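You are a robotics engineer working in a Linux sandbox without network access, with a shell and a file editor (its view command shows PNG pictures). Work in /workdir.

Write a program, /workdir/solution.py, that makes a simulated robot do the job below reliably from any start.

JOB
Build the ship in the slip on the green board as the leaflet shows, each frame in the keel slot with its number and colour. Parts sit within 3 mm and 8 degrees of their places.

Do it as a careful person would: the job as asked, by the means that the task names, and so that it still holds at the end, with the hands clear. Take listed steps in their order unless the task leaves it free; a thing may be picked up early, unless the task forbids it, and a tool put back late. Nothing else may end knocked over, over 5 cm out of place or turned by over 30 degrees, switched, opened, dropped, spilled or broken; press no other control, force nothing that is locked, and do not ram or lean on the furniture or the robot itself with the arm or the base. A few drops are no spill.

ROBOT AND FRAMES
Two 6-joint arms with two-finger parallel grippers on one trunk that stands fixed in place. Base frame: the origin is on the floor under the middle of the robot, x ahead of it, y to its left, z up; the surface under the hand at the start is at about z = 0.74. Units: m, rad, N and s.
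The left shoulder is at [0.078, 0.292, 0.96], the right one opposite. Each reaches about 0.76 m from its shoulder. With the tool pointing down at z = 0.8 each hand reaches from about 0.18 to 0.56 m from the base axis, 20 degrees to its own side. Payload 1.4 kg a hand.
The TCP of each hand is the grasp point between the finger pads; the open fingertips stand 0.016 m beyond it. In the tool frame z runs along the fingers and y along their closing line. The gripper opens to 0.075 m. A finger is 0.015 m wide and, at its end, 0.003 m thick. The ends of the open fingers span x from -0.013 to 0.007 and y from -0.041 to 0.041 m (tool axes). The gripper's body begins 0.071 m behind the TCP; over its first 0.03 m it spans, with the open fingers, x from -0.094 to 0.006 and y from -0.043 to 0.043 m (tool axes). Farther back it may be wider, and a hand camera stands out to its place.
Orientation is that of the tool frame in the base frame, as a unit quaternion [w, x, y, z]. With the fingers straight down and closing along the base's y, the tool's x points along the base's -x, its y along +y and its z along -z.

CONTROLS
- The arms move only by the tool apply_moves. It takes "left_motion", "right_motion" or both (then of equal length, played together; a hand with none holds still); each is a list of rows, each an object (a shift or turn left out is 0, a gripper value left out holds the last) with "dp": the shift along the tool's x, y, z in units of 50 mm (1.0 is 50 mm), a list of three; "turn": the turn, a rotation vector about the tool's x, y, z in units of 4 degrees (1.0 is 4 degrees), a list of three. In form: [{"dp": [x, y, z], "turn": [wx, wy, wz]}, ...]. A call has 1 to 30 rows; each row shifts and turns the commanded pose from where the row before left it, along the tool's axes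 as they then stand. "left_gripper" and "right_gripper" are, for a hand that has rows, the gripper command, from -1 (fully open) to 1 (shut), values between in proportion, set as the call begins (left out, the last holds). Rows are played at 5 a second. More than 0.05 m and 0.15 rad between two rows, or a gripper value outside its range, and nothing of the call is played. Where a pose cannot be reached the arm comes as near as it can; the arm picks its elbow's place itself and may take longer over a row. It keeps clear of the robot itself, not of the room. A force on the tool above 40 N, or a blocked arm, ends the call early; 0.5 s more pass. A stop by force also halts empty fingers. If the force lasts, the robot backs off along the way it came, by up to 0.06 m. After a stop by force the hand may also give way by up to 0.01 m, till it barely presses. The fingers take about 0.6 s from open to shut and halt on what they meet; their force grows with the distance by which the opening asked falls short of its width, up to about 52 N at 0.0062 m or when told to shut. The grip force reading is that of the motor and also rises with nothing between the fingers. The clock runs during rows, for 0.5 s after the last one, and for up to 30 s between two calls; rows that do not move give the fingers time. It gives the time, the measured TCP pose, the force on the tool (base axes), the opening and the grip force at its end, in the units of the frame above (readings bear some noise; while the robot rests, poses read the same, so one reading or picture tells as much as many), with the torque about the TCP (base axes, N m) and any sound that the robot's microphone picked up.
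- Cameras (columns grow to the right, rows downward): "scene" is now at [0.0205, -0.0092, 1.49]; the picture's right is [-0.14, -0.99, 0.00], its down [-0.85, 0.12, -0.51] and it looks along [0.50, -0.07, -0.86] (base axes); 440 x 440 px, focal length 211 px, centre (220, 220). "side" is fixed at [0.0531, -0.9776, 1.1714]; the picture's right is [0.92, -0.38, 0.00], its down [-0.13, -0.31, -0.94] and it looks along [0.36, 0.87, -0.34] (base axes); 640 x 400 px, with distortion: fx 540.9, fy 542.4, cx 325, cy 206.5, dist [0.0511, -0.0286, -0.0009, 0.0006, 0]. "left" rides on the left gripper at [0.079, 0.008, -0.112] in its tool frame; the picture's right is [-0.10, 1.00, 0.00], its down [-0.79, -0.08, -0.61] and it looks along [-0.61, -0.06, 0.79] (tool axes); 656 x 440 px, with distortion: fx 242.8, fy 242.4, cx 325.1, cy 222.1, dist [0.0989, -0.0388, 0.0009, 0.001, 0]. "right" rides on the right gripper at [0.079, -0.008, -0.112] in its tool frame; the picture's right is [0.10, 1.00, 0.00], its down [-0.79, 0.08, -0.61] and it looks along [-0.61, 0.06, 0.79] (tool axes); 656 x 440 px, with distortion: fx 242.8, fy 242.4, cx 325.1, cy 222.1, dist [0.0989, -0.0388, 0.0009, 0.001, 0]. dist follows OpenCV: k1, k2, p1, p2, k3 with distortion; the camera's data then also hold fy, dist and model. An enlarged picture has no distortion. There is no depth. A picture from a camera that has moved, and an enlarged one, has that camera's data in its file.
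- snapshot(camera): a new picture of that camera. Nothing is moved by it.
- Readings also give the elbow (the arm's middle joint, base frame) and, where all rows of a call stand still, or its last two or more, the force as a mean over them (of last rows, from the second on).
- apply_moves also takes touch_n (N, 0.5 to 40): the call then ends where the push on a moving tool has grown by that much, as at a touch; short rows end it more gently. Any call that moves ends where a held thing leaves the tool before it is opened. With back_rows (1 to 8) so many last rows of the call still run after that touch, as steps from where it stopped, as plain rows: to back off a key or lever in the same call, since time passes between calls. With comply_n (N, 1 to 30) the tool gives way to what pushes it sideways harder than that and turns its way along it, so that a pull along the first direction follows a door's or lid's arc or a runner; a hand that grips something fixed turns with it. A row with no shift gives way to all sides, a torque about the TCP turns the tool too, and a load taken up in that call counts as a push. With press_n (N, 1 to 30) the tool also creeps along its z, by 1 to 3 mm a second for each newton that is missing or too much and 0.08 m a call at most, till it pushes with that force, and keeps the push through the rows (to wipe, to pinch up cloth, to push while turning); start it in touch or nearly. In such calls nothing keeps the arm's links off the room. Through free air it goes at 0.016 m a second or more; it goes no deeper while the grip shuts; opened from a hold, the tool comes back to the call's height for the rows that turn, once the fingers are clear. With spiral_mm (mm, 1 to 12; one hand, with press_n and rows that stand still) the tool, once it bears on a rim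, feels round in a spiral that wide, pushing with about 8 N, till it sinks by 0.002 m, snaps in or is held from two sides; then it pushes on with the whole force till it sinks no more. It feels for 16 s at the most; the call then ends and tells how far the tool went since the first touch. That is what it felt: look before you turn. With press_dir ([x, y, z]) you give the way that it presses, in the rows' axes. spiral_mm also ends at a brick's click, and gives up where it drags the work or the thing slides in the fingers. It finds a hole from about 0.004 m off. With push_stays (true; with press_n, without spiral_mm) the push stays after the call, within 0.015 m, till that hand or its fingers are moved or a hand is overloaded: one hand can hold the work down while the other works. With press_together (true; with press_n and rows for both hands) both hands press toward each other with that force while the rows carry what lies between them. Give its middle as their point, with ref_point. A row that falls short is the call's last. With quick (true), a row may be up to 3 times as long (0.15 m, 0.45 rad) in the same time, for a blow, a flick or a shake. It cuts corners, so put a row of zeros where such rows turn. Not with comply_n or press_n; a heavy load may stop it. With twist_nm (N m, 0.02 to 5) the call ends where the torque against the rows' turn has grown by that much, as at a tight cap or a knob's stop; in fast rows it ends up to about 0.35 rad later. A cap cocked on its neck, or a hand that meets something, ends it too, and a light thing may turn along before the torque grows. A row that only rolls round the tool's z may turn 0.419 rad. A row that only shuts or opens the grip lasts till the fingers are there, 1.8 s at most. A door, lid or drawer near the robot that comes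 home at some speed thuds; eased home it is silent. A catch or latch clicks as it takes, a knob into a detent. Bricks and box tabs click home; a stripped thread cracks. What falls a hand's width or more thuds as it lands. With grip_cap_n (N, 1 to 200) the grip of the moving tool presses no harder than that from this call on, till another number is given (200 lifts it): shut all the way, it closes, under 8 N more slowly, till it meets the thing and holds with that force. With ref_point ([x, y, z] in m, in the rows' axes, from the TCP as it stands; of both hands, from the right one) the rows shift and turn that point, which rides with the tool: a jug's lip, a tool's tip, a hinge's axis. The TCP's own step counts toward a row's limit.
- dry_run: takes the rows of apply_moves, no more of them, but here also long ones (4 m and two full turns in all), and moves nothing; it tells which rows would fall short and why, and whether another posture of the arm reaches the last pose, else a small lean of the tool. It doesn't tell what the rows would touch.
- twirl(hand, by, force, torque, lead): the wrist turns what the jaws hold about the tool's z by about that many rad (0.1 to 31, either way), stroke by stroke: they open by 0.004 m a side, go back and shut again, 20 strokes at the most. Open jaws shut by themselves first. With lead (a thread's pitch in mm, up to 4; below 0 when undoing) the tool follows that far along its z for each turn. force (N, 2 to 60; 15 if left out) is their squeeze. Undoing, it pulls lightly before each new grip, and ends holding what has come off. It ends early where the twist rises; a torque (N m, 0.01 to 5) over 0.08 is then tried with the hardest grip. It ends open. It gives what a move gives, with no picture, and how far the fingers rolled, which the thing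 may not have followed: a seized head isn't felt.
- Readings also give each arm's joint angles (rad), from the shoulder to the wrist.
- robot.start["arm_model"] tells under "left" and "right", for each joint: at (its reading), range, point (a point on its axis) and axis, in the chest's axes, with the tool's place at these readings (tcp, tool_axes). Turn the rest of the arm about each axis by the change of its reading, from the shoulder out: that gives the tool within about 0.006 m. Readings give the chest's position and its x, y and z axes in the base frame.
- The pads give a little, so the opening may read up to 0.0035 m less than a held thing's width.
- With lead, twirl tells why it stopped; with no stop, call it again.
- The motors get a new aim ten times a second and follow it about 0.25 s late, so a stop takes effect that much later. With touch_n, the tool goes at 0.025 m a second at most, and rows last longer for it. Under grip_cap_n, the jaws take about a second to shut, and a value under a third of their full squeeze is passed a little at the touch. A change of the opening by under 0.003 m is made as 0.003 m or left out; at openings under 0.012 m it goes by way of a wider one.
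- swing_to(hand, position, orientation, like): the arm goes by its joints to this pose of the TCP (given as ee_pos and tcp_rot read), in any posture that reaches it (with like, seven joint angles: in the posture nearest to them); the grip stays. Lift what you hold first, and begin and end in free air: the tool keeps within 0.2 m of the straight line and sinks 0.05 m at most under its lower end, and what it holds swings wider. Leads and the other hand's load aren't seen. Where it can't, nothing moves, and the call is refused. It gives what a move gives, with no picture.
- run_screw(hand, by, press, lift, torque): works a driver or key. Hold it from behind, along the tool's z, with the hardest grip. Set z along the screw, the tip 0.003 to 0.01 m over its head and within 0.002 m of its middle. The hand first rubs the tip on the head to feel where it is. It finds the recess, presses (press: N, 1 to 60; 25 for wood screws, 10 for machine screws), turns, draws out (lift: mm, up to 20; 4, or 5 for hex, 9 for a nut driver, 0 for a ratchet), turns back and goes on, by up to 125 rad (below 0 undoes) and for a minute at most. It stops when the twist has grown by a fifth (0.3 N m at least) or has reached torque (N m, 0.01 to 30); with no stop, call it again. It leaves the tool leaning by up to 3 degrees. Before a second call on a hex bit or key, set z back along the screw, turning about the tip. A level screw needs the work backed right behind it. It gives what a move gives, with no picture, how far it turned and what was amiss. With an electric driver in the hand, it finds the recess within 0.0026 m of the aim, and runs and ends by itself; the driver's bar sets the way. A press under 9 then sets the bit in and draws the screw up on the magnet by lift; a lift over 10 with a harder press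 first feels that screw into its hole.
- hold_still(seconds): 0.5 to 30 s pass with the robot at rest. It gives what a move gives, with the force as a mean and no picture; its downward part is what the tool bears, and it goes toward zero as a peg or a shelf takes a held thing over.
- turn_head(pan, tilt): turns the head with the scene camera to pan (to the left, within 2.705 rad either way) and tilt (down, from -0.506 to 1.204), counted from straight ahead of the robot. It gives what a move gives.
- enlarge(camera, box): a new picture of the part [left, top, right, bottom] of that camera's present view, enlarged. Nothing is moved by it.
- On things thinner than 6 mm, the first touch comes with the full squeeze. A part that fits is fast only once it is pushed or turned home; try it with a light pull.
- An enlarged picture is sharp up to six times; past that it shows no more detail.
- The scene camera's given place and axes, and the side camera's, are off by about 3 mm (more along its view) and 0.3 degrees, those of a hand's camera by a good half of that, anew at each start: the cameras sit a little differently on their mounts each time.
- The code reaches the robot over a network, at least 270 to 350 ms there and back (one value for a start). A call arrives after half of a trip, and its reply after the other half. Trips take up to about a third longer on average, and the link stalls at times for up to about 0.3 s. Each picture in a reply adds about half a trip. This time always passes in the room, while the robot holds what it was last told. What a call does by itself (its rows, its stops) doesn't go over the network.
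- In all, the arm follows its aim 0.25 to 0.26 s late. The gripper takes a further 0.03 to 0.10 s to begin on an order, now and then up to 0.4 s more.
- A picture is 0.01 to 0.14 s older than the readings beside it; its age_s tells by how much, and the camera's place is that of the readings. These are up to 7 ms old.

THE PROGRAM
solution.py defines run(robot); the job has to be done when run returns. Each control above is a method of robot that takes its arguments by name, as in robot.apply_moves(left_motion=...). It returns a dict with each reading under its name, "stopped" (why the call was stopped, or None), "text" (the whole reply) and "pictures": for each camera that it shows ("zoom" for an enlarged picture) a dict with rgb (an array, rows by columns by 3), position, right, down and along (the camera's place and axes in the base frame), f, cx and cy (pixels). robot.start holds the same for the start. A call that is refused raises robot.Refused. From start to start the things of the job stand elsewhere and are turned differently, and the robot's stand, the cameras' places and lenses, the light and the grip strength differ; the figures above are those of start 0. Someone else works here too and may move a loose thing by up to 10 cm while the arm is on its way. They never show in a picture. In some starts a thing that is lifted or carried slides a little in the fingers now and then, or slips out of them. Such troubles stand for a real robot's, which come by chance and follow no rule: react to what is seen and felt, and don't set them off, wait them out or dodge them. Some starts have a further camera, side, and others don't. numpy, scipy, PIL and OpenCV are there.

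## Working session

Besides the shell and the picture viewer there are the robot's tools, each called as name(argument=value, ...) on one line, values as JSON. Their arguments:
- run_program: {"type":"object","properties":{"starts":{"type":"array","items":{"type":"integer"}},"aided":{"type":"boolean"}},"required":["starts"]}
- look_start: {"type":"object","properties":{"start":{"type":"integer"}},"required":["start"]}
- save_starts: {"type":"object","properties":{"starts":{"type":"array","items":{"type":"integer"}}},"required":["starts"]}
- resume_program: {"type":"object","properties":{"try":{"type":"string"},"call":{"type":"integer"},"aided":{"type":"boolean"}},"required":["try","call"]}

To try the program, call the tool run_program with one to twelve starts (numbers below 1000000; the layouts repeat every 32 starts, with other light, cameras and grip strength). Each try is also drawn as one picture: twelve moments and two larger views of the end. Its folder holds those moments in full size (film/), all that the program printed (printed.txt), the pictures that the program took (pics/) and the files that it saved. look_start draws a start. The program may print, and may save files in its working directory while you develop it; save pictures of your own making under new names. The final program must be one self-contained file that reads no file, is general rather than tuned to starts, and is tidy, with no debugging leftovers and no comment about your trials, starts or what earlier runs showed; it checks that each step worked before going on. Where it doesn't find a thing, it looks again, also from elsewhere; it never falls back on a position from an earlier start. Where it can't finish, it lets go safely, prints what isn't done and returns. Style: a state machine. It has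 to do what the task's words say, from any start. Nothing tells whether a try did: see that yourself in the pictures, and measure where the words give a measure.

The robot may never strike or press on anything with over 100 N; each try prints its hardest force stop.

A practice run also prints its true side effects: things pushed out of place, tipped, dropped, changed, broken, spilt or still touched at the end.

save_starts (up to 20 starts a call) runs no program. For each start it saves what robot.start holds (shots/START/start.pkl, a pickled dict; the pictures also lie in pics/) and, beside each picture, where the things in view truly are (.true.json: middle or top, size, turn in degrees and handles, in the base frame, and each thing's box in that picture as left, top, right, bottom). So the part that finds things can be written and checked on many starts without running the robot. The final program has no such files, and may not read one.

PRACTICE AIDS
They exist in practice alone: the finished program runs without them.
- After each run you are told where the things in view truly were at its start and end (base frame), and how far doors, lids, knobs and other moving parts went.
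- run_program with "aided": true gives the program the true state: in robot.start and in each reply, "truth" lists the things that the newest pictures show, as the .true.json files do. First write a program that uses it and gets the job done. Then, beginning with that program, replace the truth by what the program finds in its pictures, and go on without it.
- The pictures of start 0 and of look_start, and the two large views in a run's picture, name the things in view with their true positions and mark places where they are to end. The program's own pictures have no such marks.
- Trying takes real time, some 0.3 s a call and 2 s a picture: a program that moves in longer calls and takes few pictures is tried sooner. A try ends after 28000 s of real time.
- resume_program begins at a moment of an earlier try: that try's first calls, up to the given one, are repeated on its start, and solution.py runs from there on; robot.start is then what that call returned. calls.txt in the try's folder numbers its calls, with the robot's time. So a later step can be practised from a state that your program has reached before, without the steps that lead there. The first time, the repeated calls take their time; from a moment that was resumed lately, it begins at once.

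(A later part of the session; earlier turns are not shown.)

```bash
cd /workdir && cat src/10_base.py src/20_shape.py src/30_kit.py
```

```text
import copy
import itertools
from collections import namedtuple

import cv2
import numpy as np
from numpy.linalg import inv, norm
from scipy.spatial.transform import Rotation

MM = 0.001
DEG = np.pi / 180
HANDS = ("left", "right")
RNG = np.random.default_rng(0)


class Trouble(Exception):
    """A step that did not work out and may be tried again."""


# ----------------------------------------------------------------------------- geometry
# Poses are 4 x 4 matrices. Most of these helpers also take stacks of their arguments.

def skew(v):
    return np.cross(np.eye(3), np.asarray(v, float)[..., None, :])


def rot(vector):
    k, angle = skew(vector), norm(vector, axis=-1)[..., None, None]
    return np.eye(3) + np.sinc(angle / np.pi) * k + 0.5 * np.sinc(angle / (2 * np.pi)) ** 2 * k @ k


def rot_vector(matrix):
    return Rotation.from_matrix(matrix).as_rotvec()


def pose(place=(0, 0, 0), turn=np.eye(3)):
    out = np.zeros(np.broadcast_shapes(np.shape(place)[:-1], turn.shape[:-2]) + (4, 4))
    out[..., :3, :3], out[..., :3, 3], out[..., 3, 3] = turn, place, 1
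    return out


def flat_pose(x, y, z, yaw=0.0):
    return pose((x, y, z), rot((0, 0, yaw)))


def apply(T, points):
    shift = T[:3, 3] if T.ndim == 2 else T[..., None, :3, 3]
    return np.asarray(points) @ np.swapaxes(T[..., :3, :3], -1, -2) + shift


def shifted(T, shift):
    return pose(shift) @ T


def raised(T, height):
    return shifted(T, np.multiply.outer(height, (0, 0, 1)))


def turned_about(point, vector):
    return pose(point, rot(vector)) @ pose(-np.asarray(point))


def moving_ends(ends, shifts):
    """The motion that shifts two points by about so much each."""
    span = ends[..., 1, :] - ends[..., 0, :]
    turn = np.cross(span, shifts[1] - shifts[0]) / (np.sum(span ** 2, -1, keepdims=True) + 1e-9)
    return shifted(turned_about(ends[..., 0, :], turn), shifts[0])


def twist_pose(twist):
    return pose(twist[..., :3], rot(twist[..., 3:]))


def pose_twist(T):
    return np.concatenate([T[..., :3, 3], rot_vector(T[..., :3, :3])], -1)


def pose_gap(A, B):
    """Distance and angle between two poses."""
    twist = pose_twist(inv(A) @ B)
    return norm(twist[..., :3], axis=-1), norm(twist[..., 3:], axis=-1)


def blend(A, B, shares):
    return A @ twist_pose(np.multiply.outer(shares, pose_twist(inv(A) @ B)))


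def square_up(matrix):
    u, _, vt = np.linalg.svd(matrix)
    return u @ vt


def unit(v):
    return v / (norm(v, axis=-1, keepdims=True) + 1e-12)


def yaw_of(T):
    return np.arctan2(T[1, 0], T[0, 0])


def tilt_of(T):
    return np.arccos(np.clip(T[2, 2], -1, 1))


def tool_turn(yaw, lean):
    """Tool axes for fingers that point down, lean forward by `lean`, and are then turned by `yaw`."""
    return rot((0, 0, yaw)) @ rot((0, -lean, 0)) @ np.diag([-1.0, 1.0, -1.0])


def thinned(points, spacing):
    return points[np.unique(np.rint(points / spacing), axis=0, return_index=True)[1]]



# ----------------------------------------------------------------------------- shapes

class Shape:
    """A coloured polygon model, given in mm, with the edges that a picture can show."""

    def __init__(self, shiny=False):
        self.shiny = shiny                  # it mirrors what is around it, so its colours tell little
        self.loops, self.normals, self.colours = [], [], []
        self.edge_rows = []
        self.lines = np.zeros((0, 2, 3))

    def face(self, loops, normal, colour):
        self.loops.append([np.asarray(loop, float) * MM for loop in loops])
        self.normals.append(unit(np.asarray(normal, float)))
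        self.colours.append(colour)

    def edge(self, a, b, normal_a, normal_b, painted=False):
        """A blunt edge between faces of one colour shows only where it is the outline."""
        blunt = not painted and np.dot(unit(normal_a), unit(normal_b)) > 0.85
        self.edge_rows.append(np.r_[a * MM, b * MM, normal_a, normal_b, blunt])

    def prism(self, outline, axis, low, high, colour, holes=()):
        """An outline with holes, in the other two axes, drawn out along `axis`."""
        across = [k for k in range(3) if k != axis]
        along = np.eye(3)[axis]
        rings = []
        for index, ring in enumerate([outline, *holes]):
            ring = np.asarray(ring, float)
            nxt = np.roll(ring, -1, 0)
            if (np.sum(ring[:, 0] * nxt[:, 1] - ring[:, 1] * nxt[:, 0]) > 0) != (index == 0):
                ring = ring[::-1]
            step = unit(np.roll(ring, -1, 0) - ring)
            points, normals = np.zeros((2, len(ring), 3))
            points[:, across] = ring
            normals[:, across] = np.c_[step[:, 1], -step[:, 0]]
            rings.append(points)
            for k, normal in enumerate(normals):
                a, b = points[k], points[(k + 1) % len(ring)]
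                quad = [a + low * along, b + low * along, b + high * along, a + high * along]
                self.face([quad], normal, colour)
                self.edge(quad[0], quad[1], normal, -along)
                self.edge(quad[3], quad[2], normal, along)
                self.edge(quad[0], quad[3], normal, normals[k - 1])
        self.face([ring + low * along for ring in rings], -along, colour)
        self.face([ring + high * along for ring in rings], along, colour)
        return self

    def box(self, xs, ys, zs, colour):
        return self.prism(list(zip(np.take(xs, [0, 1, 1, 0]), np.take(ys, [0, 0, 1, 1]))), 2, *zs, colour)

    def loft(self, rings, colour):
        """A body through a row of convex rings that have equally many corners."""
        rings = np.asarray(rings, float)
        centres = rings.mean(1)
        ahead = np.roll(rings, -1, 1)
        normals = unit(np.cross(ahead[1:] - rings[:-1], rings[1:] - ahead[:-1]))
        normals *= np.sign(np.sum(normals * (rings[:-1] - centres[:-1, None]), 2, keepdims=True))
        caps = unit(centres[[0, -1]] - centres[[1, -2]]) * (0, 0, 1)
        for ring, cap in zip(rings[[0, -1]], caps):
            self.face([ring], cap, colour)
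        for j, k in np.ndindex(normals.shape[:2]):
            self.face([[rings[j, k], ahead[j, k], ahead[j + 1, k], rings[j + 1, k]]], normals[j, k], colour)
            self.edge(rings[j, k], rings[j + 1, k], normals[j, k], normals[j, k - 1])
            self.edge(rings[j, k], ahead[j, k], normals[j, k], normals[j - 1, k] if j else caps[0])
        return self

    def lathe(self, profile, colours, centre=(0, 0), sides=24):
        """An upright round body; the (radius, height) profile runs outward, up, and inward."""
        profile = np.asarray(profile, float)
        if not isinstance(colours, list):
            colours = [colours] * (len(profile) - 1)
        angles = np.arange(sides + 1) * 2 * np.pi / sides
        middles = angles[:-1] + np.pi / sides
        rings = [np.c_[centre[0] + r * np.cos(angles), centre[1] + r * np.sin(angles), np.full(sides + 1, z)]
                 for r, z in profile]
        normals = [np.c_[dz * np.cos(middles), dz * np.sin(middles), np.full(sides, -dr)]
                   for dr, dz in unit(np.diff(profile, axis=0))]
        for j, colour in enumerate(colours):
            low, high, normal = rings[j], rings[j + 1], normals[j]
            level = profile[j, 1] == profile[j + 1, 1]
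            if level:
                self.face([rings[i][:-1] for i in (j, j + 1) if profile[i, 0] > 0], normal[0], colour)
            for k in range(sides):
                if not level:
                    self.face([[low[k], low[k + 1], high[k + 1], high[k]]], normal[k], colour)
                    self.edge(low[k], high[k], normal[k], normal[k - 1])
                if profile[j, 0] > 0:
                    self.edge(low[k], low[k + 1], normal[k], normals[j - 1][k], colour != colours[j - 1])
        return self

    def done(self):
        self.points = np.vstack([loop for face in self.loops for loop in face])
        sizes = [[len(loop) for loop in face] for face in self.loops]
        self.first = np.cumsum([0] + [sum(size) for size in sizes])
        self.cuts = [np.cumsum(size)[:-1] for size in sizes]
        self.normals = np.array(self.normals)
        self.colours = np.array(self.colours, float)
        self.edges = np.array(self.edge_rows)
        self.low, self.high = self.points.min(0), self.points.max(0)
        self.corners = np.array(list(itertools.product(*zip(self.low, self.high))))
        self.middle = (self.low + self.high) / 2
        return self

    def surface(self, spacing):
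        """Points spread evenly over the faces, and the face of each."""
        points, faces = [], []
        for index, (loops, normal) in enumerate(zip(self.loops, self.normals)):
            along = unit(loops[0][1] - loops[0][0])
            axes = np.array([along, np.cross(normal, along)])
            flat = [((loop - loops[0][0]) @ axes.T / spacing).astype(np.float32) for loop in loops]
            ranges = [np.arange(low + RNG.random(), high) for low, high in zip(flat[0].min(0), flat[0].max(0))]
            for spot in itertools.product(*ranges):
                if sum(cv2.pointPolygonTest(ring, spot, False) > 0 for ring in flat) % 2:
                    points.append(loops[0][0] + spacing * np.array(spot) @ axes)
                    faces.append(index)
        return np.array(points), np.array(faces)

    def skin(self, spacing):
        """Points on the edges and faces, for telling whether the shape would touch something."""
        beads = [np.linspace(edge[:3], edge[3:6], 2 + int(norm(edge[3:6] - edge[:3]) / spacing)) for edge in self.edges]
        return thinned(np.vstack(beads + [self.surface(1.5 * spacing)[0]]), 0.7 * spacing)


class Node:
    """A pose in the base frame, or one that rides on a parent node."""

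    def __init__(self, local, parent=None):
        self.local, self.parent = local, parent

    @property
    def pose(self):
        return self.local if self.parent is None else self.parent.pose @ self.local

    def hang_on(self, parent):
        self.put(self.pose, parent)

    def put(self, T, parent):
        self.local, self.parent = T if parent is None else inv(parent.pose) @ T, parent

    def rides_on(self, node):
        return self is node or (self.parent is not None and self.parent.rides_on(node))


class Body(Node):
    def __init__(self, shape, local, parent=None):
        super().__init__(local, parent)
        self.shape = shape

# ----------------------------------------------------------------------------- the kit
# Sizes are in mm. Every part has the axes that it has in the finished ship: x across it,
# y towards the stern, z up. The board's origin lies on its top, under the middle of the slip.

GREEN, BENCH, RUBBER, STEEL = (68, 122, 92), (200, 165, 112), (58, 58, 60), (75, 75, 75)
PLY, BLOCK, BEECH = (214, 186, 140), (190, 160, 115), (196, 146, 98)
PLANK, WALNUT, SPAR = (168, 130, 86), (122, 88, 68), (165, 115, 72)
ROOF, WHITE, HOOP = (135, 100, 78), (215, 215, 210), (45, 40, 35)
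BRASS, DULL_BRASS, UNKNOWN = (215, 175, 55), (135, 120, 25), (0, 0, 0)
BANDS = {1: (185, 50, 50), 2: (235, 125, 45), 3: (240, 205, 65), 4: (70, 160, 75), 5: (55, 150, 160),
         6: (55, 85, 175), 7: (125, 68, 160), 8: (232, 140, 185), 9: (55, 55, 58)}
FRAME_WIDTH = {1: 58, 2: 71, 3: 80, 4: 86, 5: 90, 6: 83, 7: 75, 8: 64, 9: 46}
FRAME_FULLNESS = {1: 0, 2: 0.15, 3: 0.42, 4: 0.68, 5: 1, 6: 0.91, 7: 0.66, 8: 0.43, 9: 0.35}
BOARD_X, BOARD_Y, BOARD_THICK, GRID = (-205, 125), (-430, 430), 5, 20
RACKS = [(-100, 262 + 46 * k) for k in range(4)] + [(40, 216 + 46 * k) for k in range(5)]
KEEL_STAND, KEEL_BLOCKS = (-140, 5), [(-140, -77.5), (-140, 87.5)]
MAST_STANDS = [(15, -192), (85, -192)]
GROOVE_FLOOR, KEEL_TOP, DECK_LEVEL, DECK_TOP = 14, 61.3, 61.8, 4


def rectangle(half_x, half_y, y=0):
    return [(-half_x, y - half_y), (half_x, y - half_y), (half_x, y + half_y), (-half_x, y + half_y)]


def mirrored(half):
    return half + [(-a, b) for a, b in half[::-1]]


def slot_y(number):
    return 150 - 30 * number


def board_shape():
    shape = Shape().box(BOARD_X, BOARD_Y, (-BOARD_THICK, 0), GREEN)
    dot = 860 / 1024                                    # the grid is printed on a raster this fine
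    ys = (np.floor((np.arange(-400, 401, GRID) + 430) / dot) + 0.5) * dot - 430
    shape.lines = MM * np.array([[(x, -400, 0), (x, 400, 0)] for x in range(-190, 111, GRID)] +
                                [[(-190, y, 0), (110, y, 0)] for y in ys])
    return shape.done()


def bench_shape():
    """The bench's top, with a patch of no known colour where the leaflet stands."""
    shape = Shape().box((-235, 500), (-1000, 1000), (-40, -BOARD_THICK), BENCH)
    return shape.box((140, 500), (-280, 280), (-BOARD_THICK, 0.5 - BOARD_THICK), UNKNOWN).done()


def slip_shape():
    shape = Shape().prism(rectangle(41.4, 149.5), 2, 0, 5, RUBBER).prism(rectangle(40, 148), 2, 5, 13.1, BEECH)
    return shape.prism(rectangle(11.5, 138.9), 2, 13.1, 27.7, BEECH, [rectangle(2.65, 130.4)]).done()


def stands_shape():
    shape = Shape()
    for sides in (np.array([2.9, 7.9]), np.array([-7.9, -2.9])):
        for x, y in RACKS:
            shape.box((x - 22, x + 22), y + sides, (0, 10), BLOCK)
        for x, y in KEEL_BLOCKS:
            shape.box(x + sides, (y - 17.5, y + 17.5), (0, 10), BLOCK)
    for centre in MAST_STANDS:
        shape.prism(np.add(rectangle(9.5, 9.5), centre), 2, 0, 10, PLY, [np.add(rectangle(4.5, 4.5), centre)])
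    return shape.done()


def keel_shape():
    top = KEEL_TOP
    cuts = [(slot_y(n), [(4, top), (2.8, top - 2), (2.8, 37.8)]) for n in BANDS]
    cuts += [(y, [(4.8, top), (4.8, 68.2), (3.7, 70.2)]) for y in (135, 15, -15, -135)]
    outline = [(-130, 2), (-128.5, 0), (128.5, 0), (130, 2), (130, 13), (134, 36.5), (154, 45.5), (160, top)]
    for y, half in sorted(cuts, reverse=True):
        outline += [(y + a, z) for a, z in mirrored(half)]
    outline += [(-160, top), (-160, 68), (-191, 76), (-191, 71.5), (-165, 64), (-156, 42), (-145, 24), (-130, 15)]
    shape = Shape().prism(outline, 0, -2.5, 2.5, PLY)
    for n, colour in BANDS.items():
        shape.box((-2.6, 2.6), (slot_y(n) - 5, slot_y(n) + 5), (26.7, 37.7), colour)
    return shape.done()


def frame_shape(number):
    w, fullness = FRAME_WIDTH[number] / 2, FRAME_FULLNESS[number]
    lean = np.array([(0.427 * w, 1.48), (0.688 * w, 8.99), (0.859 * w, 18.13), (0.964 * w, 28.1), (w, 38.2)])
    full = np.array([(0.601 * w, 1.34), (0.794 * w, 6.23), (0.911 * w, 14.63), (0.978 * w, 25.64), (w, 37.8)])
    half = [(2.75, 22.3), (2.75, 2), (3.9, 0), *(lean + fullness * (full - lean)),
            (w, 56), (w - 2.7, 56), (w - 3.4, 54), (w - 3.4, 46)]
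    shape = Shape().prism(mirrored(half), 1, -2.52, 2.52, PLY)
    return shape.box((-13, 13), (-2.62, 2.62), (40.1, 46.2), BANDS[number]).done()


def deck_shape(side, holes, hatch_y, hatch_half, socket_y, rings):
    shape = Shape().prism(mirrored(side), 2, 0, DECK_TOP, PLANK, [rectangle(2.76, 5.3, y) for y in holes])
    shape.prism(rectangle(18.45, hatch_half + 3.05, hatch_y), 2, DECK_TOP, 12.9, WALNUT,
                [rectangle(15.4, hatch_half, hatch_y)])
    for centre, inner, outer, top in [((0, socket_y), 4.25, 7.46, 19.9)] + rings:
        shape.lathe([(outer, DECK_TOP), (outer, top), (inner, top), (inner, DECK_TOP)], WALNUT, centre)
    return shape.done()


def fore_deck_shape():
    side = [(39, 74), (35.4, 45), (31.5, 15), (26, -15), (17, -45), (5.7, -76.5)]
    return deck_shape(side, (60, -60), 29, 15.4, -7, [((0, -37), 8.95, 10.9, 8.9)])


def aft_deck_shape():
    side = [(16.7, 78.5), (23.8, 41), (29.6, 11), (34, -19), (37.1, -49), (39, -78)]
    return deck_shape(side, (56, -64), 7, 23.4, -39, [((x, -53), 6.9, 8.85, 8.9) for x in (-25, 25)])


def block(levels):
    """Rings for a lofted block, from rows of its half width, half length and height."""
    return [[(x, y, z) for x, y in rectangle(half_x, half_y)] for half_x, half_y, z in levels]


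def house_shape():
    shape = Shape().loft(block([(14.1, 22, 0), (15.1, 23, 1), (15.1, 23, 26)]), WHITE)
    return shape.loft(block([(16.1, 24, 26), (17.1, 25, 27), (17.1, 25, 28), (16.1, 24, 29)]), ROOF).done()


def grating_shape():
    shape = Shape().loft(block([(14.1, 14.1, 0), (15.1, 15.1, 1), (15.1, 15.1, 20.9)]), WALNUT)
    for centre in itertools.product((-9, -3, 3, 9), repeat=2):
        shape.prism(np.add(rectangle(1.85, 1.85), centre), 2, 20.9, 21, HOOP)
    return shape.done()


def cask_shape():
    lower = [(0, 0), (5.68, 0), (6.22, 1), (6.7, 5.05), (6.8, 6.25)]
    profile = lower + [(7.23, 10)] + [(r, 20 - z) for r, z in lower[::-1]]
    return Shape().lathe(profile, [SPAR] * 3 + [HOOP, SPAR, SPAR, HOOP, SPAR, SPAR, BEECH]).done()


def capstan_shape():
    profile = [(0, 0), (7.4, 0), (8.33, 1), (8.33, 5.7), (6.74, 9), (6.16, 14.9), (8.57, 17), (8.57, 19.85), (0, 22)]
    return Shape(shiny=True).lathe(profile, [DULL_BRASS] * 7 + [BRASS]).done()


def mast_shape():
    profile = [(0, 0), (2.94, 0), (3.87, 1.5), (4, 95.4), (9.08, 98.8), (9.08, 100.8), (2.69, 100.8), (2.11, 137.8),
               (2.77, 139.2), (1.96, 141), (0, 141)]
    return Shape().lathe(profile, [SPAR] * 3 + [WALNUT] * 3 + [SPAR] * 4).done()


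def finger_shape(side):
    """A finger in the tool's axes, with the hand shut; it lies on the `side` (1 or -1) of the closing line."""
    sections = [(15.8, -4.5, 6, 0, 1.4), (13.5, -7, 6.5, 0, 2.05), (-2, -17, 6.5, 0, 4.8), (-11.5, -25, 6.5, 0, 6.45),
                (-20, -33, 6.5, 1, 10), (-40, -62, 6.5, 2.3, 18.4), (-48, -90, 6.5, 2.8, 22), (-62, -90, 6.5, 3, 26)]
    rings = [[(x, side * y, z) for x, y in ((x0, y0), (x1, y0), (x1, y1), (x0, y1))] for z, x0, x1, y0, y1 in sections]
    return Shape().loft(rings, STEEL).done()


def palm_shape():
    """The gripper behind its fingers, with the camera on its rod, in the tool's axes."""
    shape = Shape().box((-94, 6), (-48, 48), (-86, -62), STEEL).box((-96, -72), (-14, 14), (-108, -86), STEEL)
    shape.lathe([(0, -195), (30, -195), (30, -86), (0, -86)], STEEL, (-44, 0), 10)
    return shape.box((-15, 68), (-10, 10), (-126, -118), STEEL).box((66, 100), (-21, 21), (-138, -104), STEEL).done()


def shelf_shape():
    """The beam that carries the robot's arms, in the base frame."""
    return Shape().box((-140, 164), (-437, 437), (818, 860), RUBBER).done()


# How each kind of part is handled, in mm and degrees.
#   spots    points in the part where the pads may close on it
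#   widths   the part's width between the pads, for each direction of the tool in which it may be taken
#   lean     the tool's best lean, and how far from it the part is still handled well
#   turns    how many turns about its z leave the part looking the same
#   ends     the y of the two ends that have to find their way in, or 0 for a short part
#   gates    heights of the leading and the trailing end over the seat, from clear of it to home
#   caught   the height under which the seat guides the part by itself
#   play     shifts and turns by which it can move in its seat
#   falls    turns about x and y that lay it on a side, each with its width along that axis where it is then taken
#   catches  points at which the fingertips can take it when it lies on a side
#   stands   where on the board it is kept, if it has a stand
Kind = namedtuple("Kind", "spots widths lean turns ends gates caught play falls catches stands", defaults=[{}, (), ()])
ALL_ROUND, HOME = dict.fromkeys(range(0, 360, 15), 15), (-2, -2)
KEEL = Kind([(0, y, 49) for y in (0, -15, 15, -45, 45)], {90: 5, 270: 5}, (5, 20), 1, (-128, 128),
            [(19, 32), (6, 19), (3, 5), HOME], 8, (0.2, 0.4, 0.2, 0.05, 1, 0.05),
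            {(0, 90): 9.6, (0, -90): 9.6}, [(0, y, z) for z in (67.5, 69.5, 71.5) for y in (-15, 15)], [KEEL_STAND])
DECK_WAY = [(12.5, 21), (3.5, 12.5), (1.5, 3), HOME], 6, (0.3, 0.4, 0.3, 0.1, 1, 0.2)
AFT_DECK = Kind([(0, -39, 16.5)], ALL_ROUND, (10, 13), 1, (-64, 56), *DECK_WAY)
FORE_DECK = Kind([(0, -7, 16.5)], ALL_ROUND, (10, 13), 1, (-60, 60), *DECK_WAY)
BOX_WAY = [(12.5, 12.5), (3.5, 3.5), HOME], 6, (0.3, 0.3, 0.3, 0.3, 0.3, 1)
HOUSE = Kind([(0, 0, 23)], {0: 50, 90: 34}, (10, 20), 2, (0, 0), *BOX_WAY, {(86, 0): 34, (0, 86): 50}, [(0, 0, 20)])
GRATING = Kind([(0, 0, 20)], {0: 30}, (5, 20), 4, (0, 0), *BOX_WAY, {(90, 0): 30}, [(0, 0, 16)])
PEG_WAY = [(8.5, 8.5), (0, 0), HOME], 2.5, (0.4, 0.4, 0.3, 1, 1, 0)
CASK = Kind([(0, 0, 16.5)], {0: 14}, (10, 20), 24, (0, 0), *PEG_WAY, {(90, 0): 14}, [(0, 0, z) for z in (11, 13, 15)])
CAPSTAN = Kind([(0, 0, 17)], {0: 17}, (10, 20), 24, (0, 0), *PEG_WAY, {(90, 0): 17}, [(0, 0, 17)])
MAST = Kind([(0, 0, 116)], {0: 5}, (10, 20), 24, (0, 0), [(19.5, 19.5), (10.5, 10.5), HOME], 11, (0.3, 0.3, 0.3, 1, 1, 0),
            {(87.2, 0): 5}, [(0, 0, 114)], MAST_STANDS)
LEANS, LOW_LEANS = np.arange(-42, 61, 7), (-32, -26, -12, 0, 15, 30, 34, 37, 40, 43, 48)
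PAD = np.array([-1, 0, 9]) * MM                          # the middle of the pads, in the tool's axes
FINGERTIP = finger_shape(1).points * (1, 0, 1)


def frame_kind(number):
    w = FRAME_WIDTH[number] / 2
    spots = [(side * x, 0, 40) for x in (14, 17, 20, 23) for side in (-1, 1) if x < w - 4]
    horns = [(side * (w - 1.7), 0, z) for z in (52.5, 54.5, 56.5) for side in (-1, 1)]
    return Kind(spots, {0: 5, 180: 5}, (25, 20), 1, (0, 0), [(50, 50), (34, 34), (17, 17), HOME], 16,
                (0.3, 0.3, 0.3, 1, 1, 3), {(90, 0): 3.4, (-90, 0): 3.4}, horns, RACKS)


class Part(Body):
    """A part of the kit. It is to end at `seat` on its `host`."""

    def __init__(self, name, kind, shape, host, seat):
        super().__init__(shape, pose())
        self.name, self.kind, self.host = name, kind, host
        self.seat = pose(np.array(seat) * MM)
        self.seated, self.failures = False, 0
        self.astray = False                 # it was dropped or moved, and may lie anyhow on top of other things
        self.merit = 0                      # how well the pictures bear out where it is thought to be
        self.unsearched = []                # areas of the board where a hand's camera is still to look for it
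        self.tried = []                     # poses of the tool in which it has been reached for
        self.skin = shape.skin(0.006)
        self.surface, self.faces = shape.surface(norm(shape.high - shape.low) / 28)
        self.round, self.long, self.is_frame = kind.turns > 4, any(kind.ends), kind.stands is RACKS
        self.stubby = self.round and not kind.stands
        self.size = norm((shape.high - shape.low)[:2])
        self.falls = np.array([(0, 0, 0)] + [(*fall, 0) for fall in kind.falls]) * DEG
        self.rests = self.resting(self.falls)
        self.spins = pose(turn=rot(np.outer(np.arange(kind.turns) * 2 * np.pi / kind.turns, (0, 0, 1))))
        grips, self.widths, self.dislikes, self.grip_rests = map(np.array, zip(*self.standing_grips(), *self.low_grips()))
        self.grips = self.spins[:, None] @ grips        # for each grip, all the twins that the part's symmetry gives

    def resting(self, turns):
        """Poses on a level floor, for the part turned by so much."""
        tipped, shape = rot(turns), self.shape
        lowest = (shape.points @ tipped[:, 2].T).min(0)
        return pose(-(tipped @ shape.middle) * (1, 1, 0) - np.outer(lowest, (0, 0, 1)), tipped)

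    def standing_grips(self):
        """Yields the grips for the upright part: the tool's pose, the width, how bad it is, and the rest it is for."""
        spots, (best, span) = np.array(self.kind.spots) * MM, self.kind.lean
        for spot, (yaw, width), lean in itertools.product(spots, self.kind.widths.items(), LEANS):
            dislike = ((lean - best) / span) ** 2 + 3 * (lean > 52) + norm(spot - spots[0]) / 0.03
            yield pose(spot, tool_turn(yaw * DEG, lean * DEG)) @ pose(-PAD), width * MM, dislike, 0

    def low_grips(self):
        """The same for the part on a side: the fingers close along the axis of its fall, with their tips low."""
        catches = np.reshape(self.kind.catches, (-1, 3)) * MM
        for rest, (fall, width) in enumerate(self.kind.falls.items(), 1):
            yaws = np.arctan2(fall[1], fall[0]) + np.array([-0.5, 0.5]) * np.pi
            for catch, yaw, lean, lift in itertools.product(catches, yaws, LOW_LEANS, (0, 0.0015)):
                turn = tool_turn(yaw, lean * DEG)
                tips = FINGERTIP @ turn.T
                tip = np.r_[tips[tips[:, 2] < tips[:, 2].min() + 0.0005, :2].mean(0), tips[:, 2].min()]
                x, y, z = apply(self.rests[rest], catch)
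                grip = inv(self.rests[rest]) @ pose((x, y, max(z - 0.006, 0.0013) + lift) - tip, turn)
                yield grip, width * MM, 5 + 1500 * (catch[2] - catches[0, 2]) + 4500 * lift, rest

    @property
    def found(self):
        return bool(self.merit > 0)

    @property
    def middle(self):
        return apply(self.pose, self.shape.middle)

    @property
    def rest(self):
        """Which of its rests the part is nearest to; 0 is upright."""
        return np.argmax((self.rests[:, None] @ self.spins)[..., 2, :3].dot(self.pose[2, :3]).max(1))

    def leeway(self, shift, turn, pivot, axes=np.eye(3)):
        """Like the plain leeway, but without the spin of a round part, which no picture shows."""
        return leeway(shift, turn, pivot, axes) * np.r_[1, 1, 1, 1, 1, not self.round][:, None]

    def slippage(self, scale):
        """How the held part may have moved between the pads.

        A frame that is held by its faces shows only its edge, which tells little: it is just let sink and swivel.
        """
        hand = inv(self.local)
        shift, turn = np.array([0.6, 0.25, 0.6]) * MM * scale, np.array([0.4, 1 + self.long, 0.6]) * DEG * scale
        if self.is_frame and abs(hand[1, 1]) > 0.9:
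            shift, turn = shift * 0.7 / scale, turn / (scale ** 0.7, 1, scale ** 0.7)
        sinking = np.r_[0.0005 * (scale - 1) * self.pose[2, :3], 0, 0, 0]
        return np.c_[self.leeway(shift, turn, apply(hand, PAD), hand[:3, :3]), sinking]

    def play(self):
        play = np.array(self.kind.play)
        return leeway(play[:3] * MM, play[3:] * DEG)

    def ends(self, grips):
        """The leading and the trailing end for each grip: the end on the camera's side leads."""
        ends = np.outer(self.kind.ends, (0, MM, 0))
        return np.where(grips[..., 1:2, :1] < 0, ends, ends[::-1])


def kit(slip):
    """All parts, in the leaflet's order."""
    keel = Part("keel", KEEL, keel_shape(), slip, (0, 0, GROOVE_FLOOR))
    frames = [Part(f"frame {n}", frame_kind(n), frame_shape(n), keel, (0, slot_y(n), 15.7)) for n in BANDS]
    aft = Part("aft deck", AFT_DECK, aft_deck_shape(), keel, (0, 79, DECK_LEVEL))
    fore = Part("fore deck", FORE_DECK, fore_deck_shape(), keel, (0, -75, DECK_LEVEL))
    return [keel, *frames, aft, fore,
            Part("deckhouse", HOUSE, house_shape(), aft, (0, 7, DECK_TOP)),
            Part("grating", GRATING, grating_shape(), fore, (0, 29, DECK_TOP)),
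            Part("far cask", CASK, cask_shape(), aft, (25, -53, DECK_TOP)),
            Part("near cask", CASK, cask_shape(), aft, (-25, -53, DECK_TOP)),
            Part("capstan", CAPSTAN, capstan_shape(), fore, (0, -37, DECK_TOP)),
            Part("aft mast", MAST, mast_shape(), aft, (0, -39, DECK_TOP)),
            Part("fore mast", MAST, mast_shape(), fore, (0, -7, DECK_TOP))]
```

```bash
cd /workdir && cat src/40_vision.py src/60_find.py
```

```text
# ----------------------------------------------------------------------------- seeing
# The models are drawn as a camera would see them, and their poses are changed until the drawn
# edges and grid lines lie on those of the pictures.

TINT_SPREAD = np.array([0.5, 0.2, 0.22], np.float32)    # how far a surface may stray from its colour
TINT_STEP = np.array([0.2, 0.09, 0.11], np.float32)     # a step in colour that makes a fair edge


def tint(rgb):
    """Log brightness and two log colour ratios."""
    r, g, b = np.moveaxis(np.log(np.maximum(rgb, 0) + np.float32(10)), -1, 0)
    return np.stack([0.4 * r + 0.45 * g + 0.15 * b, r - g, b - g], -1)


def shade(up):
    """Share of a surface's colour that shows, by the upward part of its normal."""
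    return np.array([0.56, 0.56, 0.5]) + np.where(up > 0, 0.46, 0.12)[:, None] * up[:, None]


def camera_pose(picture):
    axes = np.array([picture["right"], picture["down"], picture["along"]]).T
    return pose(picture["position"], square_up(axes))


class View:
    """An undistorted picture and the camera node that took it."""

    def __init__(self, picture, camera):
        self.camera = camera
        self.f, self.centre = picture["f"], np.array([picture["cx"], picture["cy"]]) - 0.5
        self.rgb = cv2.GaussianBlur(np.asarray(picture["rgb"], np.float32), (0, 0), 0.6)
        self.height, self.width = self.rgb.shape[:2]
        self.gain = None
        self.extras = []                    # bodies that only this view shows

    def keep(self, extras):
        """Makes the view hold good after its camera and these bodies have moved on."""
        self.camera, self.extras = Node(self.camera.pose), [Body(body.shape, body.pose) for body in extras]
        return self

    def pixels(self, seen):
        return self.f * seen[..., :2] / np.maximum(seen[..., 2:], 1e-3) + self.centre

    def project(self, points):
        return self.pixels(apply(inv(self.camera.pose), points))

    def around(self, points, margin):
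        """The piece of the view that shows the points, with a margin in pixels."""
        uv, size = self.project(points), np.array([self.width, self.height])
        low = np.clip(uv.min(0) - margin, 0, size - 8).astype(int)
        high = np.clip(uv.max(0) + margin, low + 8, size).astype(int)
        piece = copy.copy(self)
        piece.rgb, piece.centre = self.rgb[low[1]:high[1], low[0]:high[0]], self.centre - low
        piece.width, piece.height = high - low
        return piece

    def inside(self, uv, margin=0):
        return ((uv >= margin) & (uv <= np.array([self.width, self.height]) - 1 - margin)).all(-1)

    def sample(self, uv, image=None):
        return cv2.remap(self.rgb if image is None else image, uv.astype(np.float32), None, cv2.INTER_LINEAR,
                         borderMode=cv2.BORDER_REPLICATE)


def zoomed(robot, name, camera, points, least):
    """A view from a camera, enlarged to the piece that holds the points, but to no less than a share of the whole."""
    lens = robot.start["pictures"][name]
    size = np.array(lens["rgb"].shape[1::-1])
    low, high = np.zeros(2), size
    if points is not None:
        seen = apply(inv(camera.pose), points)
        uv = lens["f"] * seen[:, :2] / np.maximum(seen[:, 2:], 0.02) + (lens["cx"], lens["cy"])
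        low, high = np.clip(uv.min(0) - 40 * least, 0, size), np.clip(uv.max(0) + 40 * least, 0, size)
    half = size * np.clip(np.max((high - low) / size), least, 1) / 2
    middle = np.clip((low + high) / 2, half, size - half)
    box = np.rint(np.r_[middle - half, middle + half]).astype(int).tolist()
    return View(robot.enlarge(camera=name, box=box)["pictures"]["zoom"], camera)


def cut_near(loop, near=0.02):
    out = []
    for a, b in zip(loop, np.roll(loop, -1, 0)):
        if a[2] >= near:
            out.append(a)
        if (a[2] >= near) != (b[2] >= near):
            out.append(a + (b - a) * (near - a[2]) / (b[2] - a[2]))
    return np.array(out).reshape(-1, 3)


class Drawing:
    """Bodies as a view should show them: per pixel the face, and per face its colour and body."""

    def __init__(self, view, bodies):
        self.view = view
        self.nearness = np.zeros((view.height, view.width), np.float32)
        self.face = np.zeros((view.height, view.width), np.int32)
        colours, owners = [np.zeros((1, 3))], [[-1]]
        to_camera, count = inv(view.camera.pose), 1
        for index, body in enumerate(bodies + view.extras):
            T, shape = body.pose, body.shape
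            self.paint(shape, to_camera @ T, count)
            colours.append(shape.colours * shade(shape.normals @ T[2, :3]))
            owners.append([index] * len(shape.normals))
            count += len(shape.normals)
        self.colours, self.owners = np.vstack(colours).astype(np.float32), np.concatenate(owners)
        if view.gain is None:
            view.gain = self.exposure()

    def paint(self, shape, T, offset):
        view, first = self.view, shape.first[:-1]
        seen, normals = apply(T, shape.points), shape.normals @ T[:3, :3].T
        plane = np.sum(seen[first] * normals, 1)
        uv = view.pixels(seen)
        near, far = np.minimum.reduceat(seen[:, 2], first), np.maximum.reduceat(seen[:, 2], first)
        low, high = np.minimum.reduceat(uv, first), np.maximum.reduceat(uv, first)
        size = np.array([view.width, view.height])
        shown = (plane < -1e-6) & (far > 0.02) & (((high >= 0) & (low < size)).all(1) | (near < 0.02))
        for k in np.flatnonzero(shown):
            span = slice(shape.first[k], shape.first[k + 1])
            if near[k] < 0.02:
                loops = [view.pixels(cut_near(loop)) for loop in np.split(seen[span], shape.cuts[k])]
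                loops = [loop for loop in loops if len(loop)]
                low[k], high[k] = np.vstack(loops).min(0), np.vstack(loops).max(0)
            else:
                loops = np.split(uv[span], shape.cuts[k]) if len(shape.cuts[k]) else [uv[span]]
            x0, y0 = max(int(low[k, 0]), 0), max(int(low[k, 1]), 0)
            x1, y1 = min(int(high[k, 0]) + 2, view.width), min(int(high[k, 1]) + 2, view.height)
            if x1 <= x0 or y1 <= y0:
                continue
            mask = np.zeros((y1 - y0, x1 - x0), np.uint8)
            cv2.fillPoly(mask, [np.rint((loop - (x0, y0)) * 8).astype(np.int32) for loop in loops], 1, shift=3)
            a, b, c = (normals[k] / plane[k]).tolist()
            xs = (np.arange(x0, x1, dtype=np.float32) - float(view.centre[0])) * (a / view.f)
            ys = (np.arange(y0, y1, dtype=np.float32) - float(view.centre[1])) * (b / view.f) + c
            nearness = np.clip(xs + ys[:, None], float(1 / far[k]), float(1 / max(near[k], 0.02)))
            front = (nearness > self.nearness[y0:y1, x0:x1]) & mask.view(bool)
            np.copyto(self.nearness[y0:y1, x0:x1], nearness, where=front)
            np.copyto(self.face[y0:y1, x0:x1], offset + k, where=front)

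    def exposure(self):
        """Per colour, how much brighter the picture is than the drawing."""
        drawn, seen = self.colours[self.face[::4, ::4]].reshape(-1, 3), self.view.rgb[::4, ::4].reshape(-1, 3)
        alike = (drawn.sum(1) > 200) & (np.abs(tint(drawn) - tint(seen)) < (0.9, 0.3, 0.35)).all(1)
        if alike.sum() < 200:
            return np.ones(3, np.float32)
        return np.median((seen[alike] + 5) / (drawn[alike] + 5), 0).astype(np.float32)

    def at(self, uv):
        x, y = np.clip(np.rint(uv).astype(int), 0, (self.view.width - 1, self.view.height - 1)).T
        return self.face[y, x], 1 / np.maximum(self.nearness[y, x], 1e-3)


def points_along(view, T, starts, ends, spacing):
    """Points spread over the segments, `spacing` pixels apart: segment, own place, pixel, direction, depth."""
    a, b = apply(T, starts), apply(T, ends)
    length = norm(b - a, axis=1)
    depth = np.maximum(np.minimum(a[:, 2], b[:, 2]), 0.1)
    counts = np.floor(length * view.f / depth / 2 + RNG.random(len(a))).astype(int)
    which = np.repeat(np.arange(len(a)), counts)
    share = ((np.arange(len(which)) - np.repeat(np.cumsum(counts) - counts, counts) + 0.5) / counts[which])[:, None]
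    own = starts[which] + share * (ends - starts)[which]
    seen = apply(T, own)
    uv = view.pixels(seen)
    step = view.pixels(seen + ((b - a)[which] / counts[which, None])) - uv
    run = np.floor(np.cumsum(np.minimum(norm(step, axis=1), spacing)) / spacing)
    keep = (np.diff(run, prepend=0) > 0) & (seen[:, 2] > 0.03) & view.inside(uv, 4)
    return which[keep], own[keep], uv[keep], unit(step[keep]), seen[keep, 2]


class Marks:
    """Points on one body's edges or grid lines, with the places across them where the picture has the like."""
    CHOICES = 4

    def __init__(self, drawing, index, body, reach, printed):
        view, shape = drawing.view, body.shape
        self.view, self.body, self.printed = view, body, printed
        T = inv(view.camera.pose) @ body.pose
        if printed:
            which, own, uv, along, depth = points_along(view, T, shape.lines[:, 0], shape.lines[:, 1], 22)
        else:
            edges = shape.edges
            sight = inv(T)[:3, 3] - edges[:, :3]
            front_a, front_b = np.sum(sight * edges[:, 6:9], 1) > 0, np.sum(sight * edges[:, 9:12], 1) > 0
            edges = edges[np.where(edges[:, 12] > 0, front_a != front_b, front_a | front_b)]
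            spacing = np.clip(norm(shape.high - shape.low) * view.f / max(T[2, 3], 0.1) / 40, 3, 9)
            which, own, uv, along, depth = points_along(view, T, edges[:, :3], edges[:, 3:6], spacing)
        across = np.c_[-along[:, 1], along[:, 0]]
        faces, depths = (np.stack(sides, 1) for sides in zip(drawing.at(uv - 2 * across), drawing.at(uv + 2 * across)))
        mine, known = drawing.owners[faces] == index, drawing.colours[faces].any(2)
        known &= ~(mine & shape.shiny)
        tints = tint(drawing.colours[faces])
        if printed:
            keep = mine.all(1) & (view.f * 0.02 / depth > 12)
        else:
            bulge = 0.007 * mine * edges[which, 12:]    # a round body stands out in front of its outline
            clear = (depths + bulge).min(1) > depth * (1 - 5 / view.f) - 0.0005
            keep = clear & mine.any(1) & (norm((tints[:, 1] - tints[:, 0]) / TINT_STEP, axis=1) > 0.9)
        self.own, self.uv, self.across, self.depth = own[keep], uv[keep], across[keep], depth[keep]
        if len(self.own):
            steps = int(np.clip(reach * view.f / np.median(self.depth), 2.5, 60)) + 4
            self.search(along[keep], tints[keep], known[keep], steps)

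    def search(self, along, tints, known, steps):
        """Finds the best few places for each mark, given the tints on its two sides, as far as they are known."""
        view = self.view
        offsets = np.arange(-steps, steps + 1)
        line = self.uv[:, None] + offsets[None, :, None] * self.across[:, None]
        slides = (-4, -2, 0, 2, 4) if self.printed else (-1.5, 0, 1.5)
        profile = sum(view.sample(line + slide * along[:, None]) for slide in slides) / (len(slides) * view.gain)
        colour = tint(profile)
        if self.printed:
            sides, light = np.stack([colour[:, :-6], colour[:, 6:]], 2), colour[..., 0]
            response = (light[:, 2:-4] + 2 * light[:, 3:-3] + light[:, 4:-2]) / 4 - sides[..., 0].mean(2)
            strength = np.clip((light[:, 3:-3] - sides[..., 0].max(2) - 0.02) / 0.08, 0, 1)
        else:
            sides = np.stack([colour[:, 1:-5], colour[:, 5:-1]], 2)
            response = norm(profile[:, 4:-2] - profile[:, 2:-4], axis=2)
            expected, change = (tints[:, 1:] - tints[:, :1]) / TINT_STEP, (colour[:, 4:-2] - colour[:, 2:-4]) / TINT_STEP
            step = np.where(known.all(1)[:, None], np.sum(change * unit(expected), 2), 0.7 * norm(change, axis=2))
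            strength = np.clip((step - 0.15) / (0.35 * np.minimum(norm(expected, axis=2), 4)), 0, 1)
        stray = (sides - tints[:, None]) / TINT_SPREAD * known[:, None, :, None]
        stray[..., 0] *= np.where(stray[..., 0] < 0, 0.7, 1)            # shadows are common
        strength = strength / (1 + (np.sum(stray ** 2, (2, 3)) / 5) ** 2)
        left, middle, right = response[:, :-2], response[:, 1:-1], response[:, 2:]
        strength = strength[:, 1:-1] * ((middle > left) & (middle >= right)) * view.inside(line[:, 4:-4], 2)
        place = offsets[4:-4] + 0.5 * (left - right) / np.minimum(left - 2 * middle + right, -1e-6)
        best = np.argsort(-strength, axis=1)[:, :self.CHOICES]
        self.strength = np.take_along_axis(strength, best, 1)
        self.offset = np.where(self.strength > 0, np.take_along_axis(place, best, 1), 0)

    def slope(self, node):
        """How the marks move across themselves, in pixels, for a twist of the node in its own axes."""
        sign = int(self.body.rides_on(node)) - int(self.view.camera.rides_on(node))
        if sign == 0:
            return np.zeros((len(self.own), 6))
        ray = (self.uv - self.view.centre) / self.view.f
        push = np.c_[self.across, -np.sum(self.across * ray, 1)] * (self.view.f / self.depth)[:, None]
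        to_node = inv(node.pose)
        push = push @ (to_node @ self.view.camera.pose)[:3, :3].T
        return sign * np.c_[push, np.cross(apply(to_node @ self.body.pose, self.own), push)]

    def misses(self):
        return self.offset - np.sum((self.view.project(apply(self.body.pose, self.own)) - self.uv) * self.across, 1)[:, None]

    def agreement(self):
        """For each mark, how well the picture bears it out, beyond what chance does for a shiny body; 1 at best."""
        width, chance = np.maximum(1.0, 0.0003 * self.view.f / self.depth)[:, None], 0.35 * self.body.shape.shiny
        best = np.max(np.minimum(2 * self.strength, 1) * np.exp(-0.5 * (self.misses() / width) ** 2), 1)
        return (best - chance) / (1 - chance)


def leeway(shift, turn, pivot=(0, 0, 0), axes=np.eye(3)):
    """The twists by which a node may well be off: shifts along `axes` and turns about them through `pivot`."""
    shift, turn = axes * np.broadcast_to(shift, 3), axes * np.broadcast_to(turn, 3)
    return np.block([[shift, skew(pivot) @ turn], [np.zeros((3, 3)), turn]])


class Fit:
    """Moves the nodes in `free` (node: leeway) until the bodies in `watched` match the views."""

    def __init__(self, views, bodies, watched, free, reaches, starts=24):
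        self.free = free
        self.base = {node: node.local for node in free}
        self.spans = dict(zip(free, np.split(np.arange(sum(b.shape[1] for b in free.values())),
                                             np.cumsum([b.shape[1] for b in free.values()]))))
        self.x = np.zeros(sum(len(span) for span in self.spans.values()))
        self.spread = np.eye(len(self.x))
        for stage, reach in enumerate(reaches):
            self.marks = []
            for view in views:
                drawing = Drawing(view, bodies)
                for body in watched:
                    for printed in (False, True)[:1 + bool(len(body.shape.lines))]:
                        marks = Marks(drawing, bodies.index(body), body, reach, printed)
                        if len(marks.own):
                            self.marks.append(marks)
            if self.marks and free:
                self.solve(reach, starts if stage == 0 else 1)

    def solve(self, reach, starts):
        marks = self.marks
        slope = np.vstack([np.hstack([m.slope(node) @ basis for node, basis in self.free.items()]) for m in marks])
        offset = np.vstack([m.offset for m in marks]) + (slope @ self.x)[:, None]
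        strength = np.vstack([m.strength for m in marks])
        per_metre = np.concatenate([m.view.f / m.depth for m in marks])
        fine = np.hypot(0.5, 0.00012 * per_metre)
        x = self.x + RNG.standard_normal((starts, len(self.x))) * (np.arange(starts) > 0)[:, None]
        widest = reach / (4 if starts > 1 else 2.5)
        for blur in np.r_[np.geomspace(widest, 0.0001, 10), 0, 0, 0]:
            width = np.hypot(fine, blur * per_metre)
            miss = offset - (x @ slope.T)[:, :, None]
            like = strength * np.exp(-0.5 * (miss / width[:, None]) ** 2)
            share = like / (like.sum(2, keepdims=True) + 0.1)
            weight = 0.25 / width ** 2
            normal = np.einsum("sn,ni,nj->sij", share.sum(2) * weight, slope, slope, optimize=True) + np.eye(x.shape[1])
            x = np.linalg.solve(normal, ((np.sum(share * offset, 2) * weight) @ slope)[..., None])[..., 0]
        best = np.argmax(0.25 * np.log(like.sum(2) + 0.1).sum(1) - 0.5 * np.sum(x * x, 1))
        self.x, self.spread = x[best], inv(normal[best])
        for node, basis in self.free.items():
            node.local = self.base[node] @ twist_pose(basis @ self.x[self.spans[node]])

    def undo(self):
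        for node, local in self.base.items():
            node.local = local

    def covariance(self, node):
        span = self.spans[node]
        return self.free[node] @ self.spread[np.ix_(span, span)] @ self.free[node].T

    def support(self, bodies=None, views=None):
        """The share of the marks that the pictures bear out, and how many marks there are."""
        values = [m.agreement() for m in self.marks if m.body in (bodies or [m.body]) and m.view in (views or [m.view])]
        values = np.concatenate(values) if values else np.zeros(0)
        return values.sum() / (len(values) + 3), len(values)


def match_colours(view, bodies, tool, basis):
    """Moves a tool that may be far off, within its leeway, until its camera sees the drawn colours."""
    drawing = Drawing(view, bodies)
    uv = RNG.random((2500, 2)) * (view.width - 1, view.height - 1)
    face, depth = drawing.at(uv)
    fixed = np.array([not body.rides_on(tool) for body in bodies] + [False])
    keep = fixed[drawing.owners[face]]
    points = (np.c_[(uv - view.centre) / view.f, np.ones(len(uv))] * depth[:, None])[keep]
    expected = tint(drawing.colours[face[keep]])
    free = (fixed[drawing.owners[drawing.face]] | (drawing.face == 0)).astype(np.float32)
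    seen = tint(cv2.GaussianBlur(view.rgb, (0, 0), 1.5) / view.gain)
    mount, middle, spread = view.camera.local, np.zeros(6), np.eye(6)
    for count in (1200, 500, 400, 300, 300, 300, 300):
        tries = RNG.multivariate_normal(middle, spread, count)
        uv = view.pixels(apply(inv(twist_pose(tries @ basis.T) @ mount) @ mount, points))
        weight = view.inside(uv) * view.sample(uv, free)
        stray = np.sum(((view.sample(uv, seen) - expected) / TINT_SPREAD) ** 2, 2)
        score = np.sum(weight / (1 + stray / 3), 1) / (weight.sum(1) + 20) - 0.0005 * np.sum(tries ** 2, 1)
        best = tries[np.argsort(-score)[:30]]
        middle, spread = best.mean(0), 1.5 * np.cov(best.T)
    tool.local = tool.local @ twist_pose(basis @ middle)


# ----------------------------------------------------------------------------- finding

BOARD_LEVEL = 0.745
DOUBTFUL, SURE = 0.7, 1.2                               # merits of a find


def guess_board(view):
    """The pose of the green board to about a centimetre, and how well the picture fits it."""
    cell = 0.005
    grid = np.stack(np.meshgrid(np.arange(-0.1, 1, cell), np.arange(-1, 1, cell), [BOARD_LEVEL], indexing="ij"), -1)[:, :, 0]
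    uv = view.project(grid)
    colour = tint(view.sample(uv))
    green = (colour[..., 1] < -0.2) & (colour[..., 2] < 0.02)
    wood = (colour[..., 1] > 0.05) & (colour[..., 2] < -0.15)
    evidence = (view.inside(uv) * (green - 0.5 * wood)).astype(np.float32)
    x, y = np.ogrid[-0.235:0.2351:cell, -0.46:0.4601:cell]
    on_board = (x > BOARD_X[0] * MM) & (x < BOARD_X[1] * MM) & (np.abs(y) < BOARD_Y[1] * MM)
    pattern = np.where(on_board, 1, -1.0 * (x < BOARD_X[1] * MM + 0.03)).astype(np.float32) / on_board.sum()
    score = cv2.filter2D(evidence, -1, pattern, borderType=cv2.BORDER_CONSTANT)
    return pose(grid[np.unravel_index(np.argmax(score), score.shape)]), score.max()


def joined(tiles):
    """One picture out of enlarged pictures that a camera took from one place."""
    f = tiles[0]["f"]
    lows = np.array([(-tile["cx"], -tile["cy"]) for tile in tiles]) * [[f / tile["f"]] for tile in tiles]
    sizes = np.array([tile["rgb"].shape[1::-1] for tile in tiles]) * [[f / tile["f"]] for tile in tiles]
    origin = lows.min(0)
    size = np.rint((lows + sizes).max(0) - origin).astype(int)
    rgb = np.zeros((size[1], size[0], 3), np.uint8)
    for tile, low in zip(tiles, lows):
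        scale = f / tile["f"]
        warp = np.c_[scale * np.eye(2), low - origin + (scale - 1) / 2]
        cv2.warpAffine(tile["rgb"], warp, size.tolist(), rgb, cv2.INTER_LINEAR, cv2.BORDER_TRANSPARENT)
    return dict(tiles[0], rgb=rgb, cx=-origin[0], cy=-origin[1])


def density(stray, spread):
    spread = np.array(spread, np.float32)
    return np.exp(-0.5 * np.sum((stray / spread) ** 2, -1)) / (15.7 * spread.prod())


class Evidence:
    """Tells where a part's colours would explain a view better than the known bodies do."""
    ODD = 0.03                                           # density of colours that nothing explains

    def __init__(self, view, bodies):
        drawing = Drawing(view, bodies)
        seen = tint(cv2.GaussianBlur(view.rgb, (0, 0), 1.0) / view.gain)
        colours = np.where(drawing.colours.any(1, keepdims=True), drawing.colours, np.float32(BENCH))
        stray, owners = seen - tint(colours)[drawing.face], drawing.owners[drawing.face]
        for index in np.flatnonzero(np.bincount(owners[owners >= 0]) > owners.size / 20):
            stray[owners == index] -= np.median(stray[::3, ::3][owners[::3, ::3] == index], 0)
        shadow = np.array([0.3, 0, 0], np.float32)
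        usual = 0.7 * density(stray, (0.15, 0.06, 0.07)) + 0.3 * density(stray + shadow, (0.35, 0.1, 0.12))
        self.view = view
        self.table = np.dstack([seen, np.log(usual + self.ODD), drawing.nearness]).reshape(-1, 5)

    def look_up(self, uv):
        view = self.view
        cell = np.clip(np.rint(uv).astype(int), 0, (view.width - 1, view.height - 1))
        return self.table[cell[..., 1] * view.width + cell[..., 0]]

    def gains(self, uv, colours):
        row = self.look_up(uv)
        gain = np.log(density(row[..., :3] - colours, (0.33, 0.11, 0.14)) + self.ODD) - row[..., 3]
        return np.clip(gain / 3, -1, 1) * self.view.inside(uv)

    def unhidden(self, seen):
        """Which of some points in the camera's axes lie in the view with no known body before them."""
        uv = self.view.pixels(seen)
        return self.view.inside(uv) & (self.look_up(uv)[..., 4] * (seen[..., 2] - 0.003) < 1)

    def shows(self, part):
        return self.unhidden(apply(inv(self.view.camera.pose) @ part.pose, part.surface)).mean() > 0.25

    def score(self, part, poses, count):
        """For each pose, the share of the part that is seen, less what is belied or runs on beyond it."""
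        shape, view, pick = part.shape, self.view, RNG.permutation(len(part.faces))[:count]
        normals = shape.normals[part.faces[pick]]
        colours = tint(shape.colours[part.faces[pick]] * shade(normals @ poses[0, 2, :3])).astype(np.float32)
        T = (inv(view.camera.pose) @ poses).astype(np.float32)
        seen, middle = apply(T, part.surface[pick].astype(np.float32)), apply(T, shape.middle[None])
        facing = np.maximum(-unit(middle) @ T[:, :3, :3] @ normals.T, 0)[:, 0]
        gains = self.gains(view.pixels(seen), colours) * self.unhidden(seen)
        angles = np.arange(12) * np.pi / 6
        ring = 0.55 * norm(shape.high - shape.low) * np.c_[np.cos(angles), np.sin(angles), np.zeros(12)]
        beyond = np.maximum(self.gains(view.pixels(middle + ring), colours.mean(0)), 0).mean(1)
        return np.sum(facing * gains, 1) / (facing.sum(1) + 1e-6) - 0.7 * beyond

    def likely_poses(self, part, lay, turns, middle, half):
        """The best few poses, apart from each other, that `lay` makes of places and yaws in a rectangle on the board."""
        size = part.size
        tries = int(np.prod(half) / min(size, 0.1) ** 2 * 4000 / np.clip(turns, 0.1 / size, 16)) + 200
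        places = np.c_[middle + half * RNG.uniform(-1, 1, (tries, 2)), RNG.uniform(-np.pi, np.pi, tries)]
        lots = np.array_split(places, 1 + tries // 4000)
        places = places[np.argsort(-np.concatenate([self.score(part, lay(lot, 80), 60) for lot in lots]))[:80]]
        for wobble in (1, 0.6, 0.3):
            shifts = RNG.normal(0, wobble * np.array([size / 20, size / 20, min(0.015 / size, 0.4)]), (12, 80, 3))
            shifts[0] = 0
            scores = self.score(part, lay((places + shifts).reshape(-1, 3), 400), 300).reshape(12, 80)
            places, scores = (places + shifts)[scores.argmax(0), np.arange(80)], scores.max(0)
        best = []
        for index in np.argsort(-scores):
            gaps = places[best] - places[index]
            if ((norm(gaps[:, :2], axis=1) > size / 4) | ((np.cos(gaps[:, 2] * turns) < 0.8) & (turns <= 4))).all():
                best.append(index)
        return lay(places[best[:5]], 2000)


def over_edge(places):
    """How far points in the board's axes lie outside the board."""
    low, high = np.array([BOARD_X, BOARD_Y]).T * MM
    return np.maximum(low - places[..., :2], places[..., :2] - high).max(-1)


def standing(places):
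    """Upright poses in the board's axes for rows of x, y and yaw."""
    heights = -BOARD_THICK * MM * np.clip(over_edge(places) / 0.01, 0, 1)
    return pose(np.c_[places[:, :2], heights], rot(places[:, 2:] * (0, 0, 1)))
```

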